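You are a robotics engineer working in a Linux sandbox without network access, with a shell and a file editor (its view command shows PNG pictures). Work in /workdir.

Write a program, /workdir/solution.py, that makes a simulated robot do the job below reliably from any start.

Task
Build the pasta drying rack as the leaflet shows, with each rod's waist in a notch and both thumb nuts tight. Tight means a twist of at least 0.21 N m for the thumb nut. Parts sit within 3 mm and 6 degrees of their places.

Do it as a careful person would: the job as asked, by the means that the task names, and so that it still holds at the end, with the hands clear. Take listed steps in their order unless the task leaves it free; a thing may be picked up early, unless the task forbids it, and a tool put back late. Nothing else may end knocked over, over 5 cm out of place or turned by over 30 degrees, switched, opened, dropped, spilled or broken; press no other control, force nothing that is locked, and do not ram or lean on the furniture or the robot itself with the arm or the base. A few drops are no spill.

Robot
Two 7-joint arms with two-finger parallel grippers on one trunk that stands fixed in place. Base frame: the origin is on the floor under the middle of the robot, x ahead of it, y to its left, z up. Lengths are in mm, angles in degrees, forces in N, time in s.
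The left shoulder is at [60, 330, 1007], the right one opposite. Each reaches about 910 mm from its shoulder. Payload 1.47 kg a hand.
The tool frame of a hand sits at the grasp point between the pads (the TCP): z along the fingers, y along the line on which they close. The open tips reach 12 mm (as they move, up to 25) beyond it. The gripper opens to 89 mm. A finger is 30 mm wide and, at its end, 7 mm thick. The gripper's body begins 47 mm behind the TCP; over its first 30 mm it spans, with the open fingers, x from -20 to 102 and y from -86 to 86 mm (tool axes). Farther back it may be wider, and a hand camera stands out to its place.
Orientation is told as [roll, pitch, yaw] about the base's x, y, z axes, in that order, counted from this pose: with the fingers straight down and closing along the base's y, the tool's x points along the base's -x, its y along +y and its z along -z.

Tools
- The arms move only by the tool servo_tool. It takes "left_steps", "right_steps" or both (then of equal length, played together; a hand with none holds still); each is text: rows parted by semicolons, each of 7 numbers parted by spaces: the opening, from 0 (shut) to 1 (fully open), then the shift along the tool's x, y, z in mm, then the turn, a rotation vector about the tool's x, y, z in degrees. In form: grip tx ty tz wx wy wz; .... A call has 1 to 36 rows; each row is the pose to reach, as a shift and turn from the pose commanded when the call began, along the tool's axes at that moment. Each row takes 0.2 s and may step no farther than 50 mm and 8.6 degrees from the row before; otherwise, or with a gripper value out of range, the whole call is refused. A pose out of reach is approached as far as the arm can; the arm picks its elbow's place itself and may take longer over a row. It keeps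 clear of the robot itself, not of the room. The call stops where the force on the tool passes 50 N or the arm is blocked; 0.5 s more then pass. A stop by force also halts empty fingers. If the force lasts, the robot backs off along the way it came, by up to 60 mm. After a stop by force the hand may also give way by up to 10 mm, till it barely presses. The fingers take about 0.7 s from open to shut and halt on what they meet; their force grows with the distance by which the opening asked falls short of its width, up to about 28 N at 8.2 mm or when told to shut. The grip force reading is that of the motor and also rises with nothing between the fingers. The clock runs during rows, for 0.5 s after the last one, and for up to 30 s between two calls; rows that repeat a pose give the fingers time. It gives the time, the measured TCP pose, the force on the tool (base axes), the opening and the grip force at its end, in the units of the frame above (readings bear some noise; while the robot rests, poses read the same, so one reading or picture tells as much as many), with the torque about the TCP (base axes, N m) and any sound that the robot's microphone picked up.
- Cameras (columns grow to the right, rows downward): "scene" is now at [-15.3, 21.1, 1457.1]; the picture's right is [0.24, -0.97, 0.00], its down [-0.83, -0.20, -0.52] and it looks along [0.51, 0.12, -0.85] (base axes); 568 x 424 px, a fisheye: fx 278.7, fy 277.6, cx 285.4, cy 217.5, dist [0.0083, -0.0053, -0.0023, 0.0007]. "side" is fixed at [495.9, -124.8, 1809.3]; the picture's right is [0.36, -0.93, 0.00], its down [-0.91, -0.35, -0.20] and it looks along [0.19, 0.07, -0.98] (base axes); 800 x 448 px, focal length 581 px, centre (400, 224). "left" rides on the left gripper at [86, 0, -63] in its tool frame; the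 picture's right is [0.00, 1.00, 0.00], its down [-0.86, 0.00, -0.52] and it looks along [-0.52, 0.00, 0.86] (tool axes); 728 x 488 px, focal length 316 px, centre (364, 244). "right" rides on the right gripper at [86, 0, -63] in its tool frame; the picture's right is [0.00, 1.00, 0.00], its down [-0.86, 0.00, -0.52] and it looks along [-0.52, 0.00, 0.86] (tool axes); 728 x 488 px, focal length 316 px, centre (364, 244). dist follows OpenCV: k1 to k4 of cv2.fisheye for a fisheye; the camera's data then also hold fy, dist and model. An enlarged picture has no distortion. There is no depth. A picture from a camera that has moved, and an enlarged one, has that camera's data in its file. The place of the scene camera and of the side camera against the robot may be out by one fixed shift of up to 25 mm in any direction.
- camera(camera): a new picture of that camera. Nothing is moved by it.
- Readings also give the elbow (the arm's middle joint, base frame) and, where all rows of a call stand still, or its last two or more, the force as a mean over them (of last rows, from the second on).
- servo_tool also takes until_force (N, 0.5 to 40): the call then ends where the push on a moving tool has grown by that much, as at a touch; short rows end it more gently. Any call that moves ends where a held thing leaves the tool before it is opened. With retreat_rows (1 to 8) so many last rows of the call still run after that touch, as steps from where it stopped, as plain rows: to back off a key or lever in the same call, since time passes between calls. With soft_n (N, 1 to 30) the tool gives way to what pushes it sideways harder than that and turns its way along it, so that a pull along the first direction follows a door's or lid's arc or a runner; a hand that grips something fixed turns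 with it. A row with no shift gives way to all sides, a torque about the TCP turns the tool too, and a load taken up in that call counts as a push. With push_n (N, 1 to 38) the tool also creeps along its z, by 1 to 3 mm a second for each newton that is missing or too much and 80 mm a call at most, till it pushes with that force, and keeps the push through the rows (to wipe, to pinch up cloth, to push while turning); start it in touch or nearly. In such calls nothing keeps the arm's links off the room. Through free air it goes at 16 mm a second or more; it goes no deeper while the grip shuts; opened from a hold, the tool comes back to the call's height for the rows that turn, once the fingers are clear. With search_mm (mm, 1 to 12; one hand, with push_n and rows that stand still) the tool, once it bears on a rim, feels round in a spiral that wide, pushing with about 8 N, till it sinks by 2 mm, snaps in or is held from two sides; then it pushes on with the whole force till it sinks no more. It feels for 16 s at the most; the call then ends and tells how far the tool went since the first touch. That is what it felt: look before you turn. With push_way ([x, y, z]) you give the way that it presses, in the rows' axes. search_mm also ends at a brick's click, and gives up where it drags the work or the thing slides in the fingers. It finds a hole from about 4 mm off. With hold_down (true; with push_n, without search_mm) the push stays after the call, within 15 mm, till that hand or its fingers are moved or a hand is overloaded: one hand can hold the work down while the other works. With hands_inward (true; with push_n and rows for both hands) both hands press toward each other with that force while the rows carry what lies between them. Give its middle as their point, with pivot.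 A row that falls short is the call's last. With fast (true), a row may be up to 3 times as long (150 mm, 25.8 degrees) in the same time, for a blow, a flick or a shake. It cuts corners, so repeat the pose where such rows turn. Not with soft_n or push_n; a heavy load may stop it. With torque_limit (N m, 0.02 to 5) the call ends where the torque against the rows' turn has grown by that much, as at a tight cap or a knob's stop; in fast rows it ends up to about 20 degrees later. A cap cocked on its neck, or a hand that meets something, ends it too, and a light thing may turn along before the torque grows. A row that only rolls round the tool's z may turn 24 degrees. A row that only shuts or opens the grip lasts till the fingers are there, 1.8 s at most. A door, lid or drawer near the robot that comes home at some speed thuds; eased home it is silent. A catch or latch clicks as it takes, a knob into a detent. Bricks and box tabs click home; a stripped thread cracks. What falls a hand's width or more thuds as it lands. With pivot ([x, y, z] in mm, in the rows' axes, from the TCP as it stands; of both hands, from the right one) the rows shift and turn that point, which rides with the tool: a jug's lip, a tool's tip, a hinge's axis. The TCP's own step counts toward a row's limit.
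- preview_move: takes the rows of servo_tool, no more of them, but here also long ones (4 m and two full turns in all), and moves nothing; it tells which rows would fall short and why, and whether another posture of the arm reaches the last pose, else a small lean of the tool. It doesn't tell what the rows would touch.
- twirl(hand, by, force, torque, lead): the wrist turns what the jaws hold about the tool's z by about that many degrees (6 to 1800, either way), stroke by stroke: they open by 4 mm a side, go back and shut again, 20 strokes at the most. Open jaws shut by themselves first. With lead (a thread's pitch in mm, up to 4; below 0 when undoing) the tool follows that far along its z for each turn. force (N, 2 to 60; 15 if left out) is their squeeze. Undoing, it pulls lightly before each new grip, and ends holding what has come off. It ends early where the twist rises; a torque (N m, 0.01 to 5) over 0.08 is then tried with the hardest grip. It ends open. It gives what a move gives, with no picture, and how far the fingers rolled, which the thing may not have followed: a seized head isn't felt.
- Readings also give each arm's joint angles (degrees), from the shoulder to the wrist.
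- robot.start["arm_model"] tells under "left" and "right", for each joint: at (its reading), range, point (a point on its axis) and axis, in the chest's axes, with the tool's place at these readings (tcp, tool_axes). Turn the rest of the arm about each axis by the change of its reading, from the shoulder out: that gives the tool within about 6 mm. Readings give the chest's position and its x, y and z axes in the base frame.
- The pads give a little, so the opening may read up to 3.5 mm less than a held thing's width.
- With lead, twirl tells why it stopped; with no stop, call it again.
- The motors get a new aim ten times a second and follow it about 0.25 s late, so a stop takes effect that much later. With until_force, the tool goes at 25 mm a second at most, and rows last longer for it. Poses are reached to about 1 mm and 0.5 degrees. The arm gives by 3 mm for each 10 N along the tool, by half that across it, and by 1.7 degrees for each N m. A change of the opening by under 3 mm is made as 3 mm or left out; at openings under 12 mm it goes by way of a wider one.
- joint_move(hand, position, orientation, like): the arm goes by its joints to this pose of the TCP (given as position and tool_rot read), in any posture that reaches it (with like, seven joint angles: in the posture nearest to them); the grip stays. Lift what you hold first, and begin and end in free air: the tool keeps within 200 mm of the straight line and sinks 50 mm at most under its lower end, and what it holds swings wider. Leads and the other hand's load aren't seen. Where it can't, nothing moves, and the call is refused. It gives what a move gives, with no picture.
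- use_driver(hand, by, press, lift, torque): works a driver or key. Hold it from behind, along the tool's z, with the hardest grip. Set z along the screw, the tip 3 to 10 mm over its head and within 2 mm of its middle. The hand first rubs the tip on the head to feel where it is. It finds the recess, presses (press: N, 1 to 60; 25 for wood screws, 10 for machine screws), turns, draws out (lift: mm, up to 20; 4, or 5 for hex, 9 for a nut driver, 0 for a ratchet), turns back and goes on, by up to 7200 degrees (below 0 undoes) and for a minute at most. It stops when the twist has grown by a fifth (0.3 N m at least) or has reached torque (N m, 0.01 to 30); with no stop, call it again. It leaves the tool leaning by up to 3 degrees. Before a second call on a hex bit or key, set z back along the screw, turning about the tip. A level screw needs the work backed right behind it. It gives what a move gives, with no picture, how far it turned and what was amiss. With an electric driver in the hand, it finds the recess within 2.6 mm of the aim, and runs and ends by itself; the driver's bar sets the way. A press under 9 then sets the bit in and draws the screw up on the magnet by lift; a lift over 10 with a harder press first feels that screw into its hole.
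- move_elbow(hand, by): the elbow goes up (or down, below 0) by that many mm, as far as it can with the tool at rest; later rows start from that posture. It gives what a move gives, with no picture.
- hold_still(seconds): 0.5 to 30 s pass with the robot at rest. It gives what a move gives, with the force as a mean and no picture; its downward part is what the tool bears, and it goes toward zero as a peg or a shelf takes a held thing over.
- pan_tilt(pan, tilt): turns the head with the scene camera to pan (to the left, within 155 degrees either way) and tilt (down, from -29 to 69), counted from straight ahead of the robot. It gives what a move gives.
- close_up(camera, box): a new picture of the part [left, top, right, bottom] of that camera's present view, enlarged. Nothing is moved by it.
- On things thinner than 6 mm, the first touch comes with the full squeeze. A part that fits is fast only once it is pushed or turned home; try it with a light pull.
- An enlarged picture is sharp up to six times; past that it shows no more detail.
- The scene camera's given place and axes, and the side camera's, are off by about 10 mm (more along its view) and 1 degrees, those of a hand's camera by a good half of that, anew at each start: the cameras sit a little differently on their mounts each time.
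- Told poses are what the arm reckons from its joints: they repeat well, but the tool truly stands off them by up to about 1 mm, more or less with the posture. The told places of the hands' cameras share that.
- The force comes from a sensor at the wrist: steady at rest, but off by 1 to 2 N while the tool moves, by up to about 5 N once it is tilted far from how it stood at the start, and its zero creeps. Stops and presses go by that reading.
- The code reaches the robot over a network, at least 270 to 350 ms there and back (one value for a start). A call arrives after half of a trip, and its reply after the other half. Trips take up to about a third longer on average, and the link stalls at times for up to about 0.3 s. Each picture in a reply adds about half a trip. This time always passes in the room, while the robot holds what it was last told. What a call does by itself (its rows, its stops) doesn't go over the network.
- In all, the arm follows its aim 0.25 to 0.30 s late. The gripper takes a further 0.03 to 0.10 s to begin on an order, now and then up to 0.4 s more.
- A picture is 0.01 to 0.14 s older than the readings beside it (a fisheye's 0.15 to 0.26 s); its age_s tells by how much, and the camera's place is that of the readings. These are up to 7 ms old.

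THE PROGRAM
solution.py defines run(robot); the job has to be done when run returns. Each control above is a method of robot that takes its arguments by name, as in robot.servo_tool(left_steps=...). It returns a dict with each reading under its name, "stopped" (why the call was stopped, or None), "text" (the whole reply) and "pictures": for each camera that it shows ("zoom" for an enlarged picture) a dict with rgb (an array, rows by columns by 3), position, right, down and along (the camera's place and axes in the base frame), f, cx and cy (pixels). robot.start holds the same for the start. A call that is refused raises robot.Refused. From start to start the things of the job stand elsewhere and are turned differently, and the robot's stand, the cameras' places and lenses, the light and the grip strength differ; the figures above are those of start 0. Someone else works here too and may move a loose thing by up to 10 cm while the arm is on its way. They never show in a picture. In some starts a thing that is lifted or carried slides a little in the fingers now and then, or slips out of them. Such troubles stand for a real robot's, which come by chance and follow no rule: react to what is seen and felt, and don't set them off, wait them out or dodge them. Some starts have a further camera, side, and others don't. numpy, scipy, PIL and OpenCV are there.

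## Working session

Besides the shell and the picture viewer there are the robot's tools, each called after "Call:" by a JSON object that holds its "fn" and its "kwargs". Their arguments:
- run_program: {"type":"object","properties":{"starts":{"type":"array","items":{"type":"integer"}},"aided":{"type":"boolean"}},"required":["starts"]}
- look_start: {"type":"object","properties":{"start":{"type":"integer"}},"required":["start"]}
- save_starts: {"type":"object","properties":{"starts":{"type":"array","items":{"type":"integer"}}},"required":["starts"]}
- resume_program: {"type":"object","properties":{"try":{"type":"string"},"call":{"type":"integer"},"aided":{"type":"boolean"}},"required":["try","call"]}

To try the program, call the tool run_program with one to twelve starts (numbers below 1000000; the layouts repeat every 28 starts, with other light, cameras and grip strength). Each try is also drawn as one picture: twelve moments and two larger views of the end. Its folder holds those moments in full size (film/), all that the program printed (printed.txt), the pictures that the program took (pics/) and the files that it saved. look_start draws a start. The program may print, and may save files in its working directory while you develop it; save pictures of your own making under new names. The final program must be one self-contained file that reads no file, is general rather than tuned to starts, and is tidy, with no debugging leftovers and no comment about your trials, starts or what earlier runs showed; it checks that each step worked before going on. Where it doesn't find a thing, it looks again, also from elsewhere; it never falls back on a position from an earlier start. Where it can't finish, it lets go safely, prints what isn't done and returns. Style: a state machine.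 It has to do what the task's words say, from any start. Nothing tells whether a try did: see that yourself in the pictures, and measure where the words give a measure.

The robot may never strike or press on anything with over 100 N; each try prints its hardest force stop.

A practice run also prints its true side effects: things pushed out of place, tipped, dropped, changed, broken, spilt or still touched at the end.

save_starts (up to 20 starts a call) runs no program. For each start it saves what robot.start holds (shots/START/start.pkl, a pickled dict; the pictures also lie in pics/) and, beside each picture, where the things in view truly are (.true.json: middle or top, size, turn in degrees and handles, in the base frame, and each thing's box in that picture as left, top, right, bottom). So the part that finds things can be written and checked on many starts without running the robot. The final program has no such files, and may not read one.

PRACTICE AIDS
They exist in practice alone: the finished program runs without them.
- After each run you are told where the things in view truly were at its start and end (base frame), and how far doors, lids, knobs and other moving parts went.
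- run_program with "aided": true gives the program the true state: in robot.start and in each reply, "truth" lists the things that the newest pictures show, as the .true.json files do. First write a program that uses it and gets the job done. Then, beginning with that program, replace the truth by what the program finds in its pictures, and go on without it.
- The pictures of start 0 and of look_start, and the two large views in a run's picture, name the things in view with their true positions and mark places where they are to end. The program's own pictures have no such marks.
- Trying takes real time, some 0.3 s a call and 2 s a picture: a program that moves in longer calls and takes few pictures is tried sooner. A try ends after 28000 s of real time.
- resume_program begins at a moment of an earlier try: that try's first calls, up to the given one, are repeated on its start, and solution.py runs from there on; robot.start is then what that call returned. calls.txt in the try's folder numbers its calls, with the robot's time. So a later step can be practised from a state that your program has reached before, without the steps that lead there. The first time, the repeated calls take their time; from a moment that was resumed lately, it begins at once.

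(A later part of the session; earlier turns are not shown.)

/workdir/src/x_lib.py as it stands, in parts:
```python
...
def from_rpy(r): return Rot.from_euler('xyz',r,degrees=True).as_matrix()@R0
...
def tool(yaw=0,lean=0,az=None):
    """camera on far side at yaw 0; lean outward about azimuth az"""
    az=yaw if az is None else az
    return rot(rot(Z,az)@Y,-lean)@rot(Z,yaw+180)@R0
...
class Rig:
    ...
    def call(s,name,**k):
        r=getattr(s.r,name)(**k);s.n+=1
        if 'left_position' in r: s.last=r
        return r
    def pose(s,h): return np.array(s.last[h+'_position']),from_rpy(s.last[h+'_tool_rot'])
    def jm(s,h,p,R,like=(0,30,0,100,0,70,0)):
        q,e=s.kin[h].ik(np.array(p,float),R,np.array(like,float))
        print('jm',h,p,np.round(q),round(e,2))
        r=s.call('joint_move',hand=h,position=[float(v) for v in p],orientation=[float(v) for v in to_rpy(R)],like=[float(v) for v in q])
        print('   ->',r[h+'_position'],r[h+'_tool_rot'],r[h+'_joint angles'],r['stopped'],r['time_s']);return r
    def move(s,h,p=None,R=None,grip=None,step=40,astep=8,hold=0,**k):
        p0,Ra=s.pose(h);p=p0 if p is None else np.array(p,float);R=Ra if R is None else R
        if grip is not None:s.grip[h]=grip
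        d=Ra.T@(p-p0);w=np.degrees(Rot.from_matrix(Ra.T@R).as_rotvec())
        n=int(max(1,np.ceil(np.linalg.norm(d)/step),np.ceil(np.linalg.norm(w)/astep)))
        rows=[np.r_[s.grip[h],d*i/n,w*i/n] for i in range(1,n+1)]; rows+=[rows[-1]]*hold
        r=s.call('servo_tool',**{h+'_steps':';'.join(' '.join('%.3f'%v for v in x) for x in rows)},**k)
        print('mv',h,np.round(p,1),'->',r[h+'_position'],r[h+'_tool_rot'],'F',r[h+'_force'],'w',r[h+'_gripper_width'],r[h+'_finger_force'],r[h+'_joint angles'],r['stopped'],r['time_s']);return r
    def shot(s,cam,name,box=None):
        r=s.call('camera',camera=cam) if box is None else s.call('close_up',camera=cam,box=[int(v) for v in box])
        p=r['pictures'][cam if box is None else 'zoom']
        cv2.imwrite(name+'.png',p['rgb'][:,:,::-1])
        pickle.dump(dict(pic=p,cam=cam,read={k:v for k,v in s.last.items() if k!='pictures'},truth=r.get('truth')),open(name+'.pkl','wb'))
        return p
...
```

View /workdir/v/a.png

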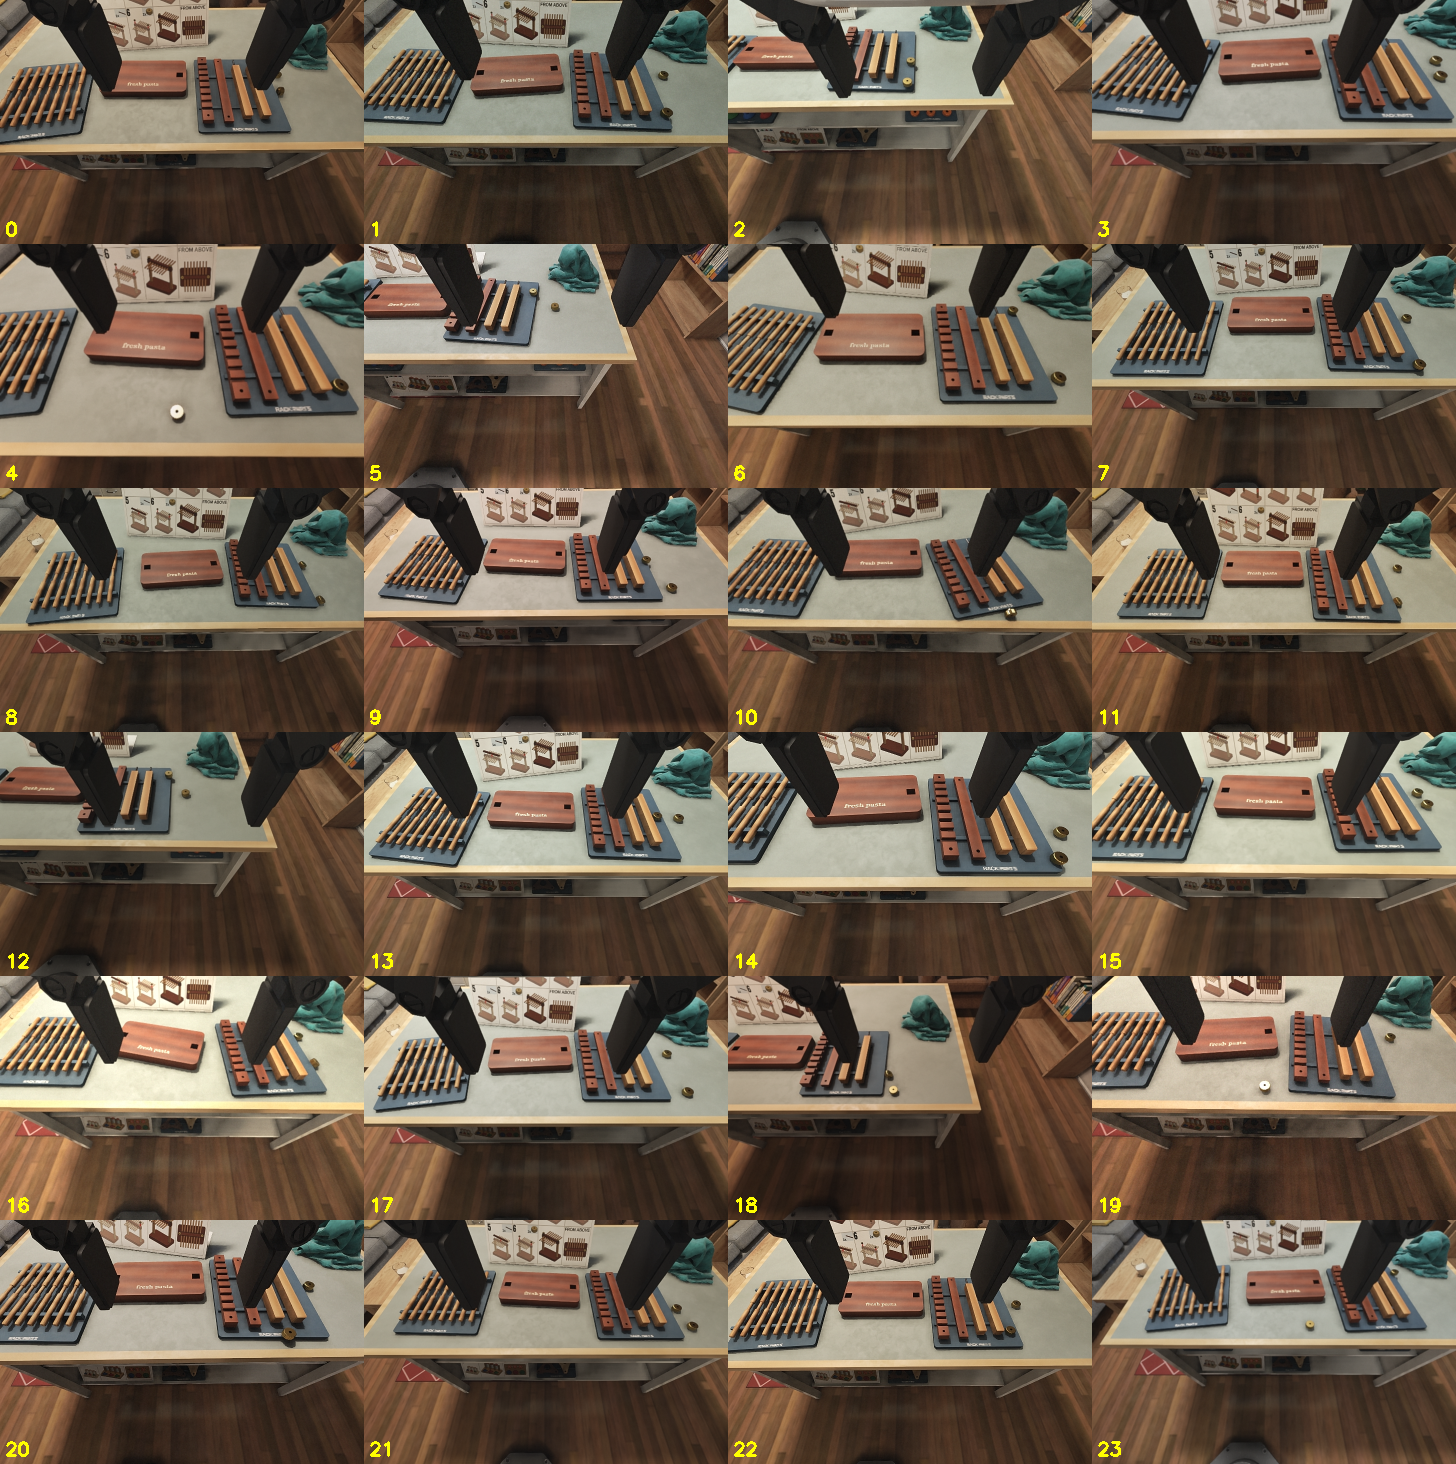

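```bash
cd /workdir && cat > src/e6.py <<'E'
def run(robot):
    g=Rig(robot)
    g.call('pan_tilt',pan=-8,tilt=50)
    def at(h,name,cam,R,jm=False):
        p=np.array(cam,float)-R@np.array([86,0,-63.])
        try:
            (g.jm if jm else g.move)(h,p,R)
        except robot.Refused as e:
            print('REFUSED',e);g.move(h,p,g.pose(h)[1]);g.jm(h,p,R)
        g.call('hold_still',seconds=0.5)
        g.shot(h,name)
    at('left','s_left_0',[620,300,1100],tool(0,31),True)
    at('right','s_right_0',[620,-620,1100],tool(0,31),True)
    at('right','s_right_1',[680,-400,1100],tool(0,31))
    at('right','s_right_2',[620,-180,1100],tool(0,31))
    T=g.call('camera',camera='side')['truth'];T=T if isinstance(T,list) else T['things']
    b=np.array([t for t in T if t['name']=='pasta rack base'][0]['centre'])
    for h in ('right','left'):
        if h=='left':
            g.move('right',[450,-450,1100],tool(0,0))
            at('left','s_left_1',[680,60,1100],tool(0,31))
        sg=1 if h=='right' else -1
        y0=b[1]+(-60 if h=='right' else 170)
        for i,(dx,dy,z,hd,lean,az) in enumerate([(-30,0,1050,0,31,0),(-150,0,1000,0,45,0),(-30,-60,1000,0,20,0),(-100,0,1100,60,30,20),(-100,0,1020,110,30,40),(-120,-40,1050,-60,30,0),(-120,0,1000,-110,35,-10),(0,-80,980,0,40,30),(-60,0,1150,0,25,0)]):
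            R=tool(sg*hd,lean,sg*az)
            p=np.array([b[0]+dx-40,y0+sg*dy,z-100]);cam=p+R@np.array([86,0,-63.])
            at(h,f'c_{h}_{i}',cam,R)
    print(g.call('preview_move',left_steps='1 0 0 -50 0 0 0;1 400 0 0 0 0 0;1 0 0 0 0 0 170')['text'])
    r=g.call('preview_move',left_steps='1 0 0 -50 0 0 0');print(r)
E
cat src/x_lib.py src/e6.py > solution.py
```

```text
(no output)
```

Call:
{"fn": "run_program", "kwargs": {"starts": [2,8,18,4], "aided": true}}

```text
start 2: the program ran to its end; ended at 111 s after 74 calls; force stops 0; side effects: none; picture: runs/010_start2/film.png
truly, at the start (base frame, mm): pasta rack base middle [733.0, -201.0, 754.0], turned -91.0 degrees; square post middle [711.0, -532.0, 771.0], turned -92.0 degrees; square post middle [709.0, -582.0, 771.0], turned -92.0 degrees; notched beam middle [713.0, -420.0, 770.0], turned -2.0 degrees; clamp rail middle [711.0, -478.0, 766.0], turned -2.0 degrees; drying rod middle [698.0, 200.0, 768.0], turned -91.0 degrees; drying rod middle [697.0, 169.0, 768.0], turned -91.0 degrees; drying rod middle [696.0, 138.0, 768.0], turned -91.0 degrees; drying rod middle [695.0, 107.0, 768.0], turned -91.0 degrees; drying rod middle [695.0, 76.0, 768.0], turned -91.0 degrees; drying rod middle [694.0, 45.0, 768.0], turned -91.0 degrees; drying rod middle [693.0, 14.0, 768.0], turned -91.0 degrees; drying rod middle [693.0, -17.0, 768.0], turned -91.0 degrees; thumb nut middle [663.0, -640.0, 760.0], turned -3.0 degrees; thumb nut middle [569.0, -629.0, 760.0], turned 59.0 degrees; rack rod board middle [695.0, 91.0, 754.0], turned -91.0 degrees
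truly, at the end (base frame, mm): pasta rack base middle [733.0, -201.0, 754.0], turned -91.0 degrees; square post middle [711.0, -532.0, 771.0], turned -92.0 degrees; square post middle [709.0, -582.0, 771.0], turned -92.0 degrees; notched beam middle [713.0, -420.0, 770.0], turned -2.0 degrees; clamp rail middle [711.0, -478.0, 766.0], turned -2.0 degrees; drying rod middle [698.0, 200.0, 768.0], turned -91.0 degrees; drying rod middle [697.0, 169.0, 768.0], turned -91.0 degrees; drying rod middle [696.0, 138.0, 768.0], turned -91.0 degrees; drying rod middle [695.0, 107.0, 768.0], turned -91.0 degrees; drying rod middle [695.0, 76.0, 768.0], turned -91.0 degrees; drying rod middle [694.0, 45.0, 768.0], turned -91.0 degrees; drying rod middle [693.0, 14.0, 768.0], turned -91.0 degrees; drying rod middle [693.0, -17.0, 768.0], turned -91.0 degrees; thumb nut middle [663.0, -640.0, 760.0], turned -3.0 degrees; thumb nut middle [569.0, -629.0, 760.0], turned 59.0 degrees; rack rod board middle [695.0, 91.0, 754.0], turned -91.0 degrees
 row 2, 3 (row 2: the arm is stretched; short by 318.0 mm and 0.0 degrees; another posture of the arm reaches the last pose)
{'stopped': None, 'text': 'every row is in reach', 'every row is in reach': '', 'truth': [{'name': 'pasta rack base', 'centre': [733.0, -201.0, 754.0], 'size': [280.0, 150.0, 28.0], 'yaw': -91.0, 'tilt': 0, 'foot_top_z': [740.0, 768.0]}, {'name': 'square post', 'centre': [711.0, -532.0, 771.0], 'size': [22.0, 22.0, 245.0], 'yaw': -92.0, 'tilt': 90, 'foot_top_z': [760.0, 782.0]}, {'name': 'square post', 'centre': [709.0, -582.0, 771.0], 'size': [22.0, 22.0, 245.0], 'yaw': -92.0, 'tilt': 90, 'foot_top_z': [760.0, 782.0]}, {'name': 'notched beam', 'centre': [713.0, -420.0, 770.0], 'size': [266.0, 30.0, 20.0], 'yaw': -2.0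, 'tilt': 0, 'foot_top_z': [760.0, 780.0]}, {'name': 'clamp rail', 'centre': [711.0, -478.0, 766.0], 'size': [266.0, 26.0, 12.0], 'yaw': -2.0, 'tilt': 0, 'foot_top_z': [760.0, 772.0]}, {'name': 'drying rod', 'centre': [698.0, 200.0, 768.0], 'size': [12.0, 240.0, 12.0], 'yaw': -91.0, 'tilt': 0, 'foot_top_z': [762.0, 774.0]}, {'name': 'drying rod', 'centre': [697.0, 169.0, 768.0], 'size': [12.0, 240.0, 12.0], 'yaw': -91.0, 'tilt': 0, 'foot_top_z': [762.0, 774.0]}, {'name': 'drying rod', 'centre': [696.0, 138.0, 768.0], 'size': [12.0, 240.0, 12.0], 'yaw': -91.0, 'tilt': 0, 'foot_top_z': [762.0, 774.0]}, {'name': 'drying rod', 'centre': [695.0, 107.0, 768.0], 'size': [12.0, 240.0, 12.0], 'yaw': -91.0, 'tilt': 0, 'foot_top_z': [762.0, 774.0]}, {'name': 'drying rod', 'centre': [695.0, 76.0, 768.0], 'size': [12.0, 240.0, 12.0], 'yaw': -91.0, 'tilt': 0, 'foot_top_z': [762.0, 774.0]}, {'name': 'drying rod', 'centre': [694.0, 45.0, 768.0], 'size': [12.0, 240.0, 12.0], 'yaw': -91.0, 'tilt': 0, 'foot_top_z': [762.0, 774.0]}, {'name': 'drying rod', 'centre': [693.0, 14.0, 768.0], 'size': [12.0, 240.0, 12.0], 'yaw': -91.0, 'tilt': 0, 'foot_top_z': [762.0, 774.0]}, {'name': 'drying rod', 'centre': [693.0, -17.0, 768.0], 'size': [12.0, 240.0, 12.0], 'yaw': -91.0, 'tilt': 0, 'foot_top_z': [762.0, 774.0]}, {'name': 'thumb nut', 'centre': [663.0, -640.0, 760.0], 'size': [28.0, 28.0, 16.0], 'yaw': -3.0, 'tilt': 0, 'foot_top_z': [752.0, 768.0]}, {'name': 'thumb nut', 'centre': [569.0, -629.0, 760.0], 'size': [28.0, 28.0, 16.0], 'yaw': 59.0, 'tilt': 0, 'foot_top_z': [752.0, 768.0]}, {'name': 'rack rod board', 'centre': [695.0, 91.0, 754.0], 'size': [260.0, 310.0, 28.0], 'yaw': -91.0, 'tilt': 0, 'foot_top_z': [740.0, 768.0]}], 'pictures': {}}

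start 8: the program ran to its end; ended at 119 s after 74 calls; force stops 0; side effects: none; picture: runs/010_start8/film.png
truly, at the start (base frame, mm): pasta rack base middle [734.0, -250.0, 754.0], turned -86.0 degrees; square post middle [728.0, -565.0, 771.0], turned -92.0 degrees; square post middle [726.0, -615.0, 771.0], turned -92.0 degrees; notched beam middle [730.0, -453.0, 770.0], turned -2.0 degrees; clamp rail middle [728.0, -511.0, 766.0], turned -2.0 degrees; drying rod middle [673.0, 197.0, 768.0], turned -84.0 degrees; drying rod middle [677.0, 166.0, 768.0], turned -84.0 degrees; drying rod middle [680.0, 135.0, 768.0], turned -84.0 degrees; drying rod middle [684.0, 104.0, 768.0], turned -84.0 degrees; drying rod middle [687.0, 73.0, 768.0], turned -84.0 degrees; drying rod middle [691.0, 43.0, 768.0], turned -84.0 degrees; drying rod middle [694.0, 12.0, 768.0], turned -84.0 degrees; drying rod middle [697.0, -19.0, 768.0], turned -84.0 degrees; thumb nut middle [750.0, -701.0, 750.0], turned 122.0 degrees; thumb nut middle [591.0, -693.0, 750.0], turned -109.0 degrees; rack rod board middle [685.0, 89.0, 754.0], turned -84.0 degrees
truly, at the end (base frame, mm): pasta rack base middle [734.0, -250.0, 754.0], turned -86.0 degrees; square post middle [728.0, -565.0, 771.0], turned -92.0 degrees; square post middle [726.0, -615.0, 771.0], turned -92.0 degrees; notched beam middle [730.0, -453.0, 770.0], turned -2.0 degrees; clamp rail middle [728.0, -511.0, 766.0], turned -2.0 degrees; drying rod middle [673.0, 197.0, 768.0], turned -84.0 degrees; drying rod middle [677.0, 166.0, 768.0], turned -84.0 degrees; drying rod middle [680.0, 135.0, 768.0], turned -84.0 degrees; drying rod middle [684.0, 104.0, 768.0], turned -84.0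 degrees; drying rod middle [687.0, 73.0, 768.0], turned -84.0 degrees; drying rod middle [691.0, 43.0, 768.0], turned -84.0 degrees; drying rod middle [694.0, 12.0, 768.0], turned -84.0 degrees; drying rod middle [697.0, -19.0, 768.0], turned -84.0 degrees; thumb nut middle [750.0, -701.0, 750.0], turned 122.0 degrees; thumb nut middle [591.0, -693.0, 750.0], turned -109.0 degrees; rack rod board middle [685.0, 89.0, 754.0], turned -84.0 degrees
2, 3 (row 2: the arm is stretched; short by 350.0 mm and 0.0 degrees; another posture of the arm reaches the last pose)
{'stopped': None, 'text': 'every row is in reach', 'every row is in reach': '', 'truth': [{'name': 'pasta rack base', 'centre': [734.0, -250.0, 754.0], 'size': [280.0, 150.0, 28.0], 'yaw': -86.0, 'tilt': 0, 'foot_top_z': [740.0, 768.0]}, {'name': 'square post', 'centre': [728.0, -565.0, 771.0], 'size': [22.0, 22.0, 245.0], 'yaw': -92.0, 'tilt': 90, 'foot_top_z': [760.0, 782.0]}, {'name': 'square post', 'centre': [726.0, -615.0, 771.0], 'size': [22.0, 22.0, 245.0], 'yaw': -92.0, 'tilt': 90, 'foot_top_z': [760.0, 782.0]}, {'name': 'notched beam', 'centre': [730.0, -453.0, 770.0], 'size': [266.0, 30.0, 20.0], 'yaw': -2.0, 'tilt': 0, 'foot_top_z': [760.0, 780.0]}, {'name': 'clamp rail', 'centre': [728.0, -511.0, 766.0], 'size': [266.0, 26.0, 12.0], 'yaw': -2.0, 'tilt': 0, 'foot_top_z': [760.0, 772.0]}, {'name': 'drying rod', 'centre': [673.0, 197.0, 768.0], 'size': [12.0, 240.0, 12.0], 'yaw': -84.0, 'tilt': 0, 'foot_top_z': [762.0, 774.0]}, {'name': 'drying rod', 'centre': [677.0, 166.0, 768.0], 'size': [12.0, 240.0, 12.0], 'yaw': -84.0, 'tilt': 0, 'foot_top_z': [762.0, 774.0]}, {'name': 'drying rod', 'centre': [680.0, 135.0, 768.0], 'size': [12.0, 240.0, 12.0], 'yaw': -84.0, 'tilt': 0, 'foot_top_z': [762.0, 774.0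]}, {'name': 'drying rod', 'centre': [684.0, 104.0, 768.0], 'size': [12.0, 240.0, 12.0], 'yaw': -84.0, 'tilt': 0, 'foot_top_z': [762.0, 774.0]}, {'name': 'drying rod', 'centre': [687.0, 73.0, 768.0], 'size': [12.0, 240.0, 12.0], 'yaw': -84.0, 'tilt': 0, 'foot_top_z': [762.0, 774.0]}, {'name': 'drying rod', 'centre': [691.0, 43.0, 768.0], 'size': [12.0, 240.0, 12.0], 'yaw': -84.0, 'tilt': 0, 'foot_top_z': [762.0, 774.0]}, {'name': 'drying rod', 'centre': [694.0, 12.0, 768.0], 'size': [12.0, 240.0, 12.0], 'yaw': -84.0, 'tilt': 0, 'foot_top_z': [762.0, 774.0]}, {'name': 'drying rod', 'centre': [697.0, -19.0, 768.0], 'size': [12.0, 240.0, 12.0], 'yaw': -84.0, 'tilt': 0, 'foot_top_z': [762.0, 774.0]}, {'name': 'thumb nut', 'centre': [750.0, -701.0, 750.0], 'size': [28.0, 28.0, 16.0], 'yaw': 122.0, 'tilt': 22, 'foot_top_z': [736.0, 765.0]}, {'name': 'thumb nut', 'centre': [591.0, -693.0, 750.0], 'size': [28.0, 28.0, 16.0], 'yaw': -109.0, 'tilt': 24, 'foot_top_z': [736.0, 765.0]}, {'name': 'rack rod board', 'centre': [685.0, 89.0, 754.0], 'size': [260.0, 310.0, 28.0], 'yaw': -84.0, 'tilt': 0, 'foot_top_z': [740.0, 768.0]}], 'pictures': {}}

start 18: the program ran to its end; ended at 114 s after 74 calls; force stops 0; side effects: none; picture: runs/010_start18/film.png
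truly, at the start (base frame, mm): pasta rack base middle [740.0, -50.0, 754.0], turned -90.0 degrees; square post middle [707.0, -358.0, 771.0], turned -90.0 degrees; square post middle [707.0, -408.0, 771.0], turned -90.0 degrees; notched beam middle [705.0, -246.0, 770.0], turned 0.0 degrees; clamp rail middle [705.0, -304.0, 766.0], turned 0.0 degrees; drying rod middle [728.0, 393.0, 768.0], turned -98.0 degrees; drying rod middle [724.0, 362.0, 768.0], turned -98.0 degrees; drying rod middle [720.0, 331.0, 768.0], turned -98.0 degrees; drying rod middle [715.0, 300.0, 768.0], turned -98.0 degrees; drying rod middle [711.0, 270.0, 768.0], turned -98.0 degrees; drying rod middle [707.0, 239.0, 768.0], turned -98.0 degrees; drying rod middle [703.0, 208.0, 768.0], turned -98.0 degrees; drying rod middle [699.0, 177.0, 768.0], turned -98.0 degrees; thumb nut middle [629.0, -494.0, 751.0], turned 132.0 degrees; thumb nut middle [565.0, -514.0, 748.0], turned -82.0 degrees
truly, at the end (base frame, mm): pasta rack base middle [740.0, -50.0, 754.0], turned -90.0 degrees; square post middle [707.0, -358.0, 771.0], turned -90.0 degrees; square post middle [707.0, -408.0, 771.0], turned -90.0 degrees; notched beam middle [705.0, -246.0, 770.0], turned 0.0 degrees; clamp rail middle [705.0, -304.0, 766.0], turned 0.0 degrees; drying rod middle [728.0, 393.0, 768.0], turned -98.0 degrees; drying rod middle [724.0, 362.0, 768.0], turned -98.0 degrees; drying rod middle [720.0, 331.0, 768.0], turned -98.0 degrees; drying rod middle [715.0, 300.0, 768.0], turned -98.0 degrees; drying rod middle [711.0, 270.0, 768.0], turned -98.0 degrees; drying rod middle [707.0, 239.0, 768.0], turned -98.0 degrees; drying rod middle [703.0, 208.0, 768.0], turned -98.0 degrees; drying rod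 middle [699.0, 177.0, 768.0], turned -98.0 degrees; thumb nut middle [629.0, -494.0, 751.0], turned 132.0 degrees; thumb nut middle [565.0, -514.0, 748.0], turned -82.0 degrees; rack rod board middle [713.0, 285.0, 754.0], turned -98.0 degrees
 2, 3 (row 2: the arm is stretched; short by 257.0 mm and 0.0 degrees; another posture of the arm reaches the last pose)
{'stopped': None, 'text': 'every row is in reach', 'every row is in reach': '', 'truth': [{'name': 'pasta rack base', 'centre': [740.0, -50.0, 754.0], 'size': [280.0, 150.0, 28.0], 'yaw': -90.0, 'tilt': 0, 'foot_top_z': [740.0, 768.0]}, {'name': 'square post', 'centre': [707.0, -358.0, 771.0], 'size': [22.0, 22.0, 245.0], 'yaw': -90.0, 'tilt': 90, 'foot_top_z': [760.0, 782.0]}, {'name': 'square post', 'centre': [707.0, -408.0, 771.0], 'size': [22.0, 22.0, 245.0], 'yaw': -90.0, 'tilt': 90, 'foot_top_z': [760.0, 782.0]}, {'name': 'notched beam', 'centre': [705.0, -246.0, 770.0], 'size': [266.0, 30.0, 20.0], 'yaw': 0.0, 'tilt': 0, 'foot_top_z': [760.0, 780.0]}, {'name': 'clamp rail', 'centre': [705.0, -304.0, 766.0], 'size': [266.0, 26.0, 12.0], 'yaw': 0.0, 'tilt': 0, 'foot_top_z': [760.0, 772.0]}, {'name': 'drying rod', 'centre': [728.0, 393.0, 768.0], 'size': [12.0, 240.0, 12.0], 'yaw': -98.0, 'tilt': 0, 'foot_top_z': [762.0, 774.0]}, {'name': 'drying rod', 'centre': [724.0, 362.0, 768.0], 'size': [12.0, 240.0, 12.0], 'yaw': -98.0, 'tilt': 0, 'foot_top_z': [762.0, 774.0]}, {'name': 'drying rod', 'centre': [720.0, 331.0, 768.0], 'size': [12.0, 240.0, 12.0], 'yaw': -98.0, 'tilt': 0, 'foot_top_z': [762.0, 774.0]}, {'name': 'drying rod', 'centre': [715.0, 300.0, 768.0], 'size': [12.0, 240.0, 12.0], 'yaw': -98.0, 'tilt': 0, 'foot_top_z': [762.0, 774.0]}, {'name': 'drying rod', 'centre': [711.0, 270.0, 768.0], 'size':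 [12.0, 240.0, 12.0], 'yaw': -98.0, 'tilt': 0, 'foot_top_z': [762.0, 774.0]}, {'name': 'drying rod', 'centre': [707.0, 239.0, 768.0], 'size': [12.0, 240.0, 12.0], 'yaw': -98.0, 'tilt': 0, 'foot_top_z': [762.0, 774.0]}, {'name': 'drying rod', 'centre': [703.0, 208.0, 768.0], 'size': [12.0, 240.0, 12.0], 'yaw': -98.0, 'tilt': 0, 'foot_top_z': [762.0, 774.0]}, {'name': 'drying rod', 'centre': [699.0, 177.0, 768.0], 'size': [12.0, 240.0, 12.0], 'yaw': -98.0, 'tilt': 0, 'foot_top_z': [762.0, 774.0]}, {'name': 'thumb nut', 'centre': [629.0, -494.0, 751.0], 'size': [28.0, 28.0, 16.0], 'yaw': 132.0, 'tilt': 42, 'foot_top_z': [733.0, 769.0]}, {'name': 'thumb nut', 'centre': [565.0, -514.0, 748.0], 'size': [28.0, 28.0, 16.0], 'yaw': -82.0, 'tilt': 0, 'foot_top_z': [740.0, 756.0]}, {'name': 'rack rod board', 'centre': [713.0, 285.0, 754.0], 'size': [260.0, 310.0, 28.0], 'yaw': -98.0, 'tilt': 0, 'foot_top_z': [740.0, 768.0]}], 'pictures': {}}

start 4: the program ran to its end; ended at 122 s after 74 calls; force stops 0; side effects: none; picture: runs/010_start4/film.png
truly, at the start (base frame, mm): pasta rack base middle [768.0, -174.0, 754.0], turned -94.0 degrees; square post middle [731.0, -482.0, 771.0], turned -88.0 degrees; square post middle [733.0, -532.0, 771.0], turned -88.0 degrees; notched beam middle [725.0, -370.0, 770.0], turned 2.0 degrees; clamp rail middle [727.0, -428.0, 766.0], turned 2.0 degrees; drying rod middle [707.0, 276.0, 768.0], turned -84.0 degrees; drying rod middle [710.0, 245.0, 768.0], turned -84.0 degrees; drying rod middle [713.0, 214.0, 768.0], turned -84.0 degrees; drying rod middle [716.0, 183.0, 768.0], turned -84.0 degrees; drying rod middle [719.0, 152.0, 768.0], turned -84.0 degrees; drying rod middle [722.0, 121.0, 768.0],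 turned -84.0 degrees; drying rod middle [725.0, 91.0, 768.0], turned -84.0 degrees; drying rod middle [728.0, 60.0, 768.0], turned -84.0 degrees; thumb nut middle [575.0, -250.0, 748.0], turned 145.0 degrees; thumb nut middle [627.0, -583.0, 760.0], turned -109.0 degrees; rack frame board middle [728.0, -474.0, 750.0], turned -88.0 degrees
truly, at the end (base frame, mm): pasta rack base middle [768.0, -174.0, 754.0], turned -94.0 degrees; square post middle [731.0, -482.0, 771.0], turned -88.0 degrees; square post middle [733.0, -532.0, 771.0], turned -88.0 degrees; notched beam middle [725.0, -370.0, 770.0], turned 2.0 degrees; clamp rail middle [727.0, -428.0, 766.0], turned 2.0 degrees; drying rod middle [707.0, 276.0, 768.0], turned -84.0 degrees; drying rod middle [710.0, 245.0, 768.0], turned -84.0 degrees; drying rod middle [713.0, 214.0, 768.0], turned -84.0 degrees; drying rod middle [716.0, 183.0, 768.0], turned -84.0 degrees; drying rod middle [719.0, 152.0, 768.0], turned -84.0 degrees; drying rod middle [722.0, 121.0, 768.0], turned -84.0 degrees; drying rod middle [725.0, 91.0, 768.0], turned -84.0 degrees; drying rod middle [728.0, 60.0, 768.0], turned -84.0 degrees; thumb nut middle [575.0, -250.0, 748.0], turned 145.0 degrees; thumb nut middle [627.0, -583.0, 760.0], turned -109.0 degrees; rack rod board middle [718.0, 168.0, 754.0], turned -84.0 degrees
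w 2, 3 (row 2: the arm is stretched; short by 334.0 mm and 0.0 degrees; another posture of the arm reaches the last pose)
{'stopped': None, 'text': 'every row is in reach', 'every row is in reach': '', 'truth': [{'name': 'pasta rack base', 'centre': [768.0, -174.0, 754.0], 'size': [280.0, 150.0, 28.0], 'yaw': -94.0, 'tilt': 0, 'foot_top_z': [740.0, 768.0]}, {'name': 'square post', 'centre': [731.0, -482.0, 771.0], 'size': [22.0, 22.0, 245.0], 'yaw': -88.0, 'tilt': 90, 'foot_top_z': [760.0, 782.0]}, {'name': 'square post', 'centre': [733.0, -532.0, 771.0], 'size': [22.0, 22.0, 245.0], 'yaw': -88.0, 'tilt': 90, 'foot_top_z': [760.0, 782.0]}, {'name': 'notched beam', 'centre': [725.0, -370.0, 770.0], 'size': [266.0, 30.0, 20.0], 'yaw': 2.0, 'tilt': 0, 'foot_top_z': [760.0, 780.0]}, {'name': 'clamp rail', 'centre': [727.0, -428.0, 766.0], 'size': [266.0, 26.0, 12.0], 'yaw': 2.0, 'tilt': 0, 'foot_top_z': [760.0, 772.0]}, {'name': 'drying rod', 'centre': [707.0, 276.0, 768.0], 'size': [12.0, 240.0, 12.0], 'yaw': -84.0, 'tilt': 0, 'foot_top_z': [762.0, 774.0]}, {'name': 'drying rod', 'centre': [710.0, 245.0, 768.0], 'size': [12.0, 240.0, 12.0], 'yaw': -84.0, 'tilt': 0, 'foot_top_z': [762.0, 774.0]}, {'name': 'drying rod', 'centre': [713.0, 214.0, 768.0], 'size': [12.0, 240.0, 12.0], 'yaw': -84.0, 'tilt': 0, 'foot_top_z': [762.0, 774.0]}, {'name': 'drying rod', 'centre': [716.0, 183.0, 768.0], 'size': [12.0, 240.0, 12.0], 'yaw': -84.0, 'tilt': 0, 'foot_top_z': [762.0, 774.0]}, {'name': 'drying rod', 'centre': [719.0, 152.0, 768.0], 'size': [12.0, 240.0, 12.0], 'yaw': -84.0, 'tilt': 0, 'foot_top_z': [762.0, 774.0]}, {'name': 'drying rod', 'centre': [722.0, 121.0, 768.0], 'size': [12.0, 240.0, 12.0], 'yaw': -84.0, 'tilt': 0, 'foot_top_z': [762.0, 774.0]}, {'name': 'drying rod', 'centre':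 [725.0, 91.0, 768.0], 'size': [12.0, 240.0, 12.0], 'yaw': -84.0, 'tilt': 0, 'foot_top_z': [762.0, 774.0]}, {'name': 'drying rod', 'centre': [728.0, 60.0, 768.0], 'size': [12.0, 240.0, 12.0], 'yaw': -84.0, 'tilt': 0, 'foot_top_z': [762.0, 774.0]}, {'name': 'thumb nut', 'centre': [575.0, -250.0, 748.0], 'size': [28.0, 28.0, 16.0], 'yaw': 145.0, 'tilt': 0, 'foot_top_z': [740.0, 756.0]}, {'name': 'thumb nut', 'centre': [627.0, -583.0, 760.0], 'size': [28.0, 28.0, 16.0], 'yaw': -109.0, 'tilt': 0, 'foot_top_z': [752.0, 768.0]}, {'name': 'rack rod board', 'centre': [718.0, 168.0, 754.0], 'size': [260.0, 310.0, 28.0], 'yaw': -84.0, 'tilt': 0, 'foot_top_z': [740.0, 768.0]}], 'pictures': {}}
```

```bash
cd /workdir
cat > t1.py <<'E'
import pickle,cv2,numpy as np,glob
fs=['runs/010_start2/s_right_1','runs/010_start8/s_right_0','runs/010_start18/s_left_0','runs/010_start4/s_right_2']
rows=[]
for f in fs:
    d=pickle.load(open(f+'.pkl','rb'));im=d['pic']['rgb']
    x=cv2.GaussianBlur(im.astype(np.float32),(0,0),0.7)
    lum=x.mean(2);sat=(x.max(2)-x.min(2))/(lum+1)
    m=(lum>np.percentile(lum,55))&(sat<0.3)
    w=np.median(x[m],0);print(f,w,m.mean())
    L=np.log((x/w)+0.04)
    warm=L[...,0]-L[...,2]; hue=(L[...,1]-L[...,2])/np.maximum(warm,1e-3)
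    a=cv2.applyColorMap(np.clip((warm+0.5)/1.5*255,0,255).astype(np.uint8),cv2.COLORMAP_TURBO)
    b=cv2.applyColorMap(np.clip(hue*255,0,255).astype(np.uint8),cv2.COLORMAP_TURBO);b[warm<0.15]=0
    rows.append(np.hstack([cv2.resize(i,(546,366),interpolation=cv2.INTER_AREA) for i in (im[:,:,::-1],a,b)]))
cv2.imwrite('v/a.png',np.vstack(rows))
for f in sorted(glob.glob('runs/010_start2/c_r*.pkl')):
    d=pickle.load(open(f,'rb'));p=d['pic'];h=d['cam']
    import sys;sys.path.insert(0,'src');from x_lib import *
    R=from_rpy(d['read'][h+'_tool_rot']);t=np.array(d['read'][h+'_position'])
    C=np.array([p['right'],p['down'],p['along']]).T
    n=np.array([[0,1,0],[-.8557,0,-.5174],[-.5174,0,.8557]]).T
    print((R.T@(p['position']-t)).round(2),np.degrees(Rot.from_matrix(R.T@C@n.T).as_rotvec()).round(2),d['read'][h+'_joint angles'],d['read'][h+'_gripper_width'])
E
python3 t1.py
```

```text
runs/010_start2/s_right_1 [180.14658 184.0546  165.6666 ] 0.3807872455413439
runs/010_start8/s_right_0 [139.96649 140.74042 124.5887 ] 0.3110954107368042
runs/010_start18/s_left_0 [179.85378 166.48022 142.11258] 0.2722510583678616
runs/010_start4/s_right_2 [171.81003 161.44708 141.66815] 0.2609383444424428
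[ 85.76   1.3  -65.55] [-0.02  0.02 -0.1 ] [-9.1, 10.8, 16.1, 119.5, -18.0, 19.8, 21.1] 88.9
[ 86.29   1.57 -65.77] [-0.06  0.06 -0.07] [-0.5, -0.7, 2.0, 136.5, -127.8, 1.3, 128.8] 88.9
[ 85.06   1.59 -65.35] [-0.    0.04 -0.08] [-15.6, 18.0, 17.2, 113.6, -10.5, 29.3, 8.3] 88.9
[ 85.27  -0.37 -65.34] [-0.09 -0.08 -0.05] [-21.7, -6.1, 27.2, 128.6, 20.4, 29.1, -69.2] 88.9
[ 86.17  -1.21 -65.66] [-0.03 -0.07 -0.05] [-19.0, 3.9, 23.5, 129.6, 36.4, 26.3, -135.9] 88.9
[ 86.86   1.18 -65.59] [ 0.03  0.11 -0.11] [-44.5, -8.6, 48.8, 138.8, 12.2, 17.5, 54.9] 88.9
[ 8.743e+01 -4.000e-02 -6.565e+01] [ 0.07  0.07 -0.06] [-84.2, -14.1, 94.7, 143.3, 0.6, 3.2, 124.1] 88.9
[ 85.74   0.47 -66.06] [ 0.03  0.04 -0.13] [-128.6, -46.7, 110.1, 111.0, 98.2, 56.8, -66.4] 88.9
[ 85.29   1.59 -65.54] [-0.05 -0.01 -0.06] [-95.4, -47.4, 78.7, 107.1, 58.3, 63.9, -28.7] 88.9
```

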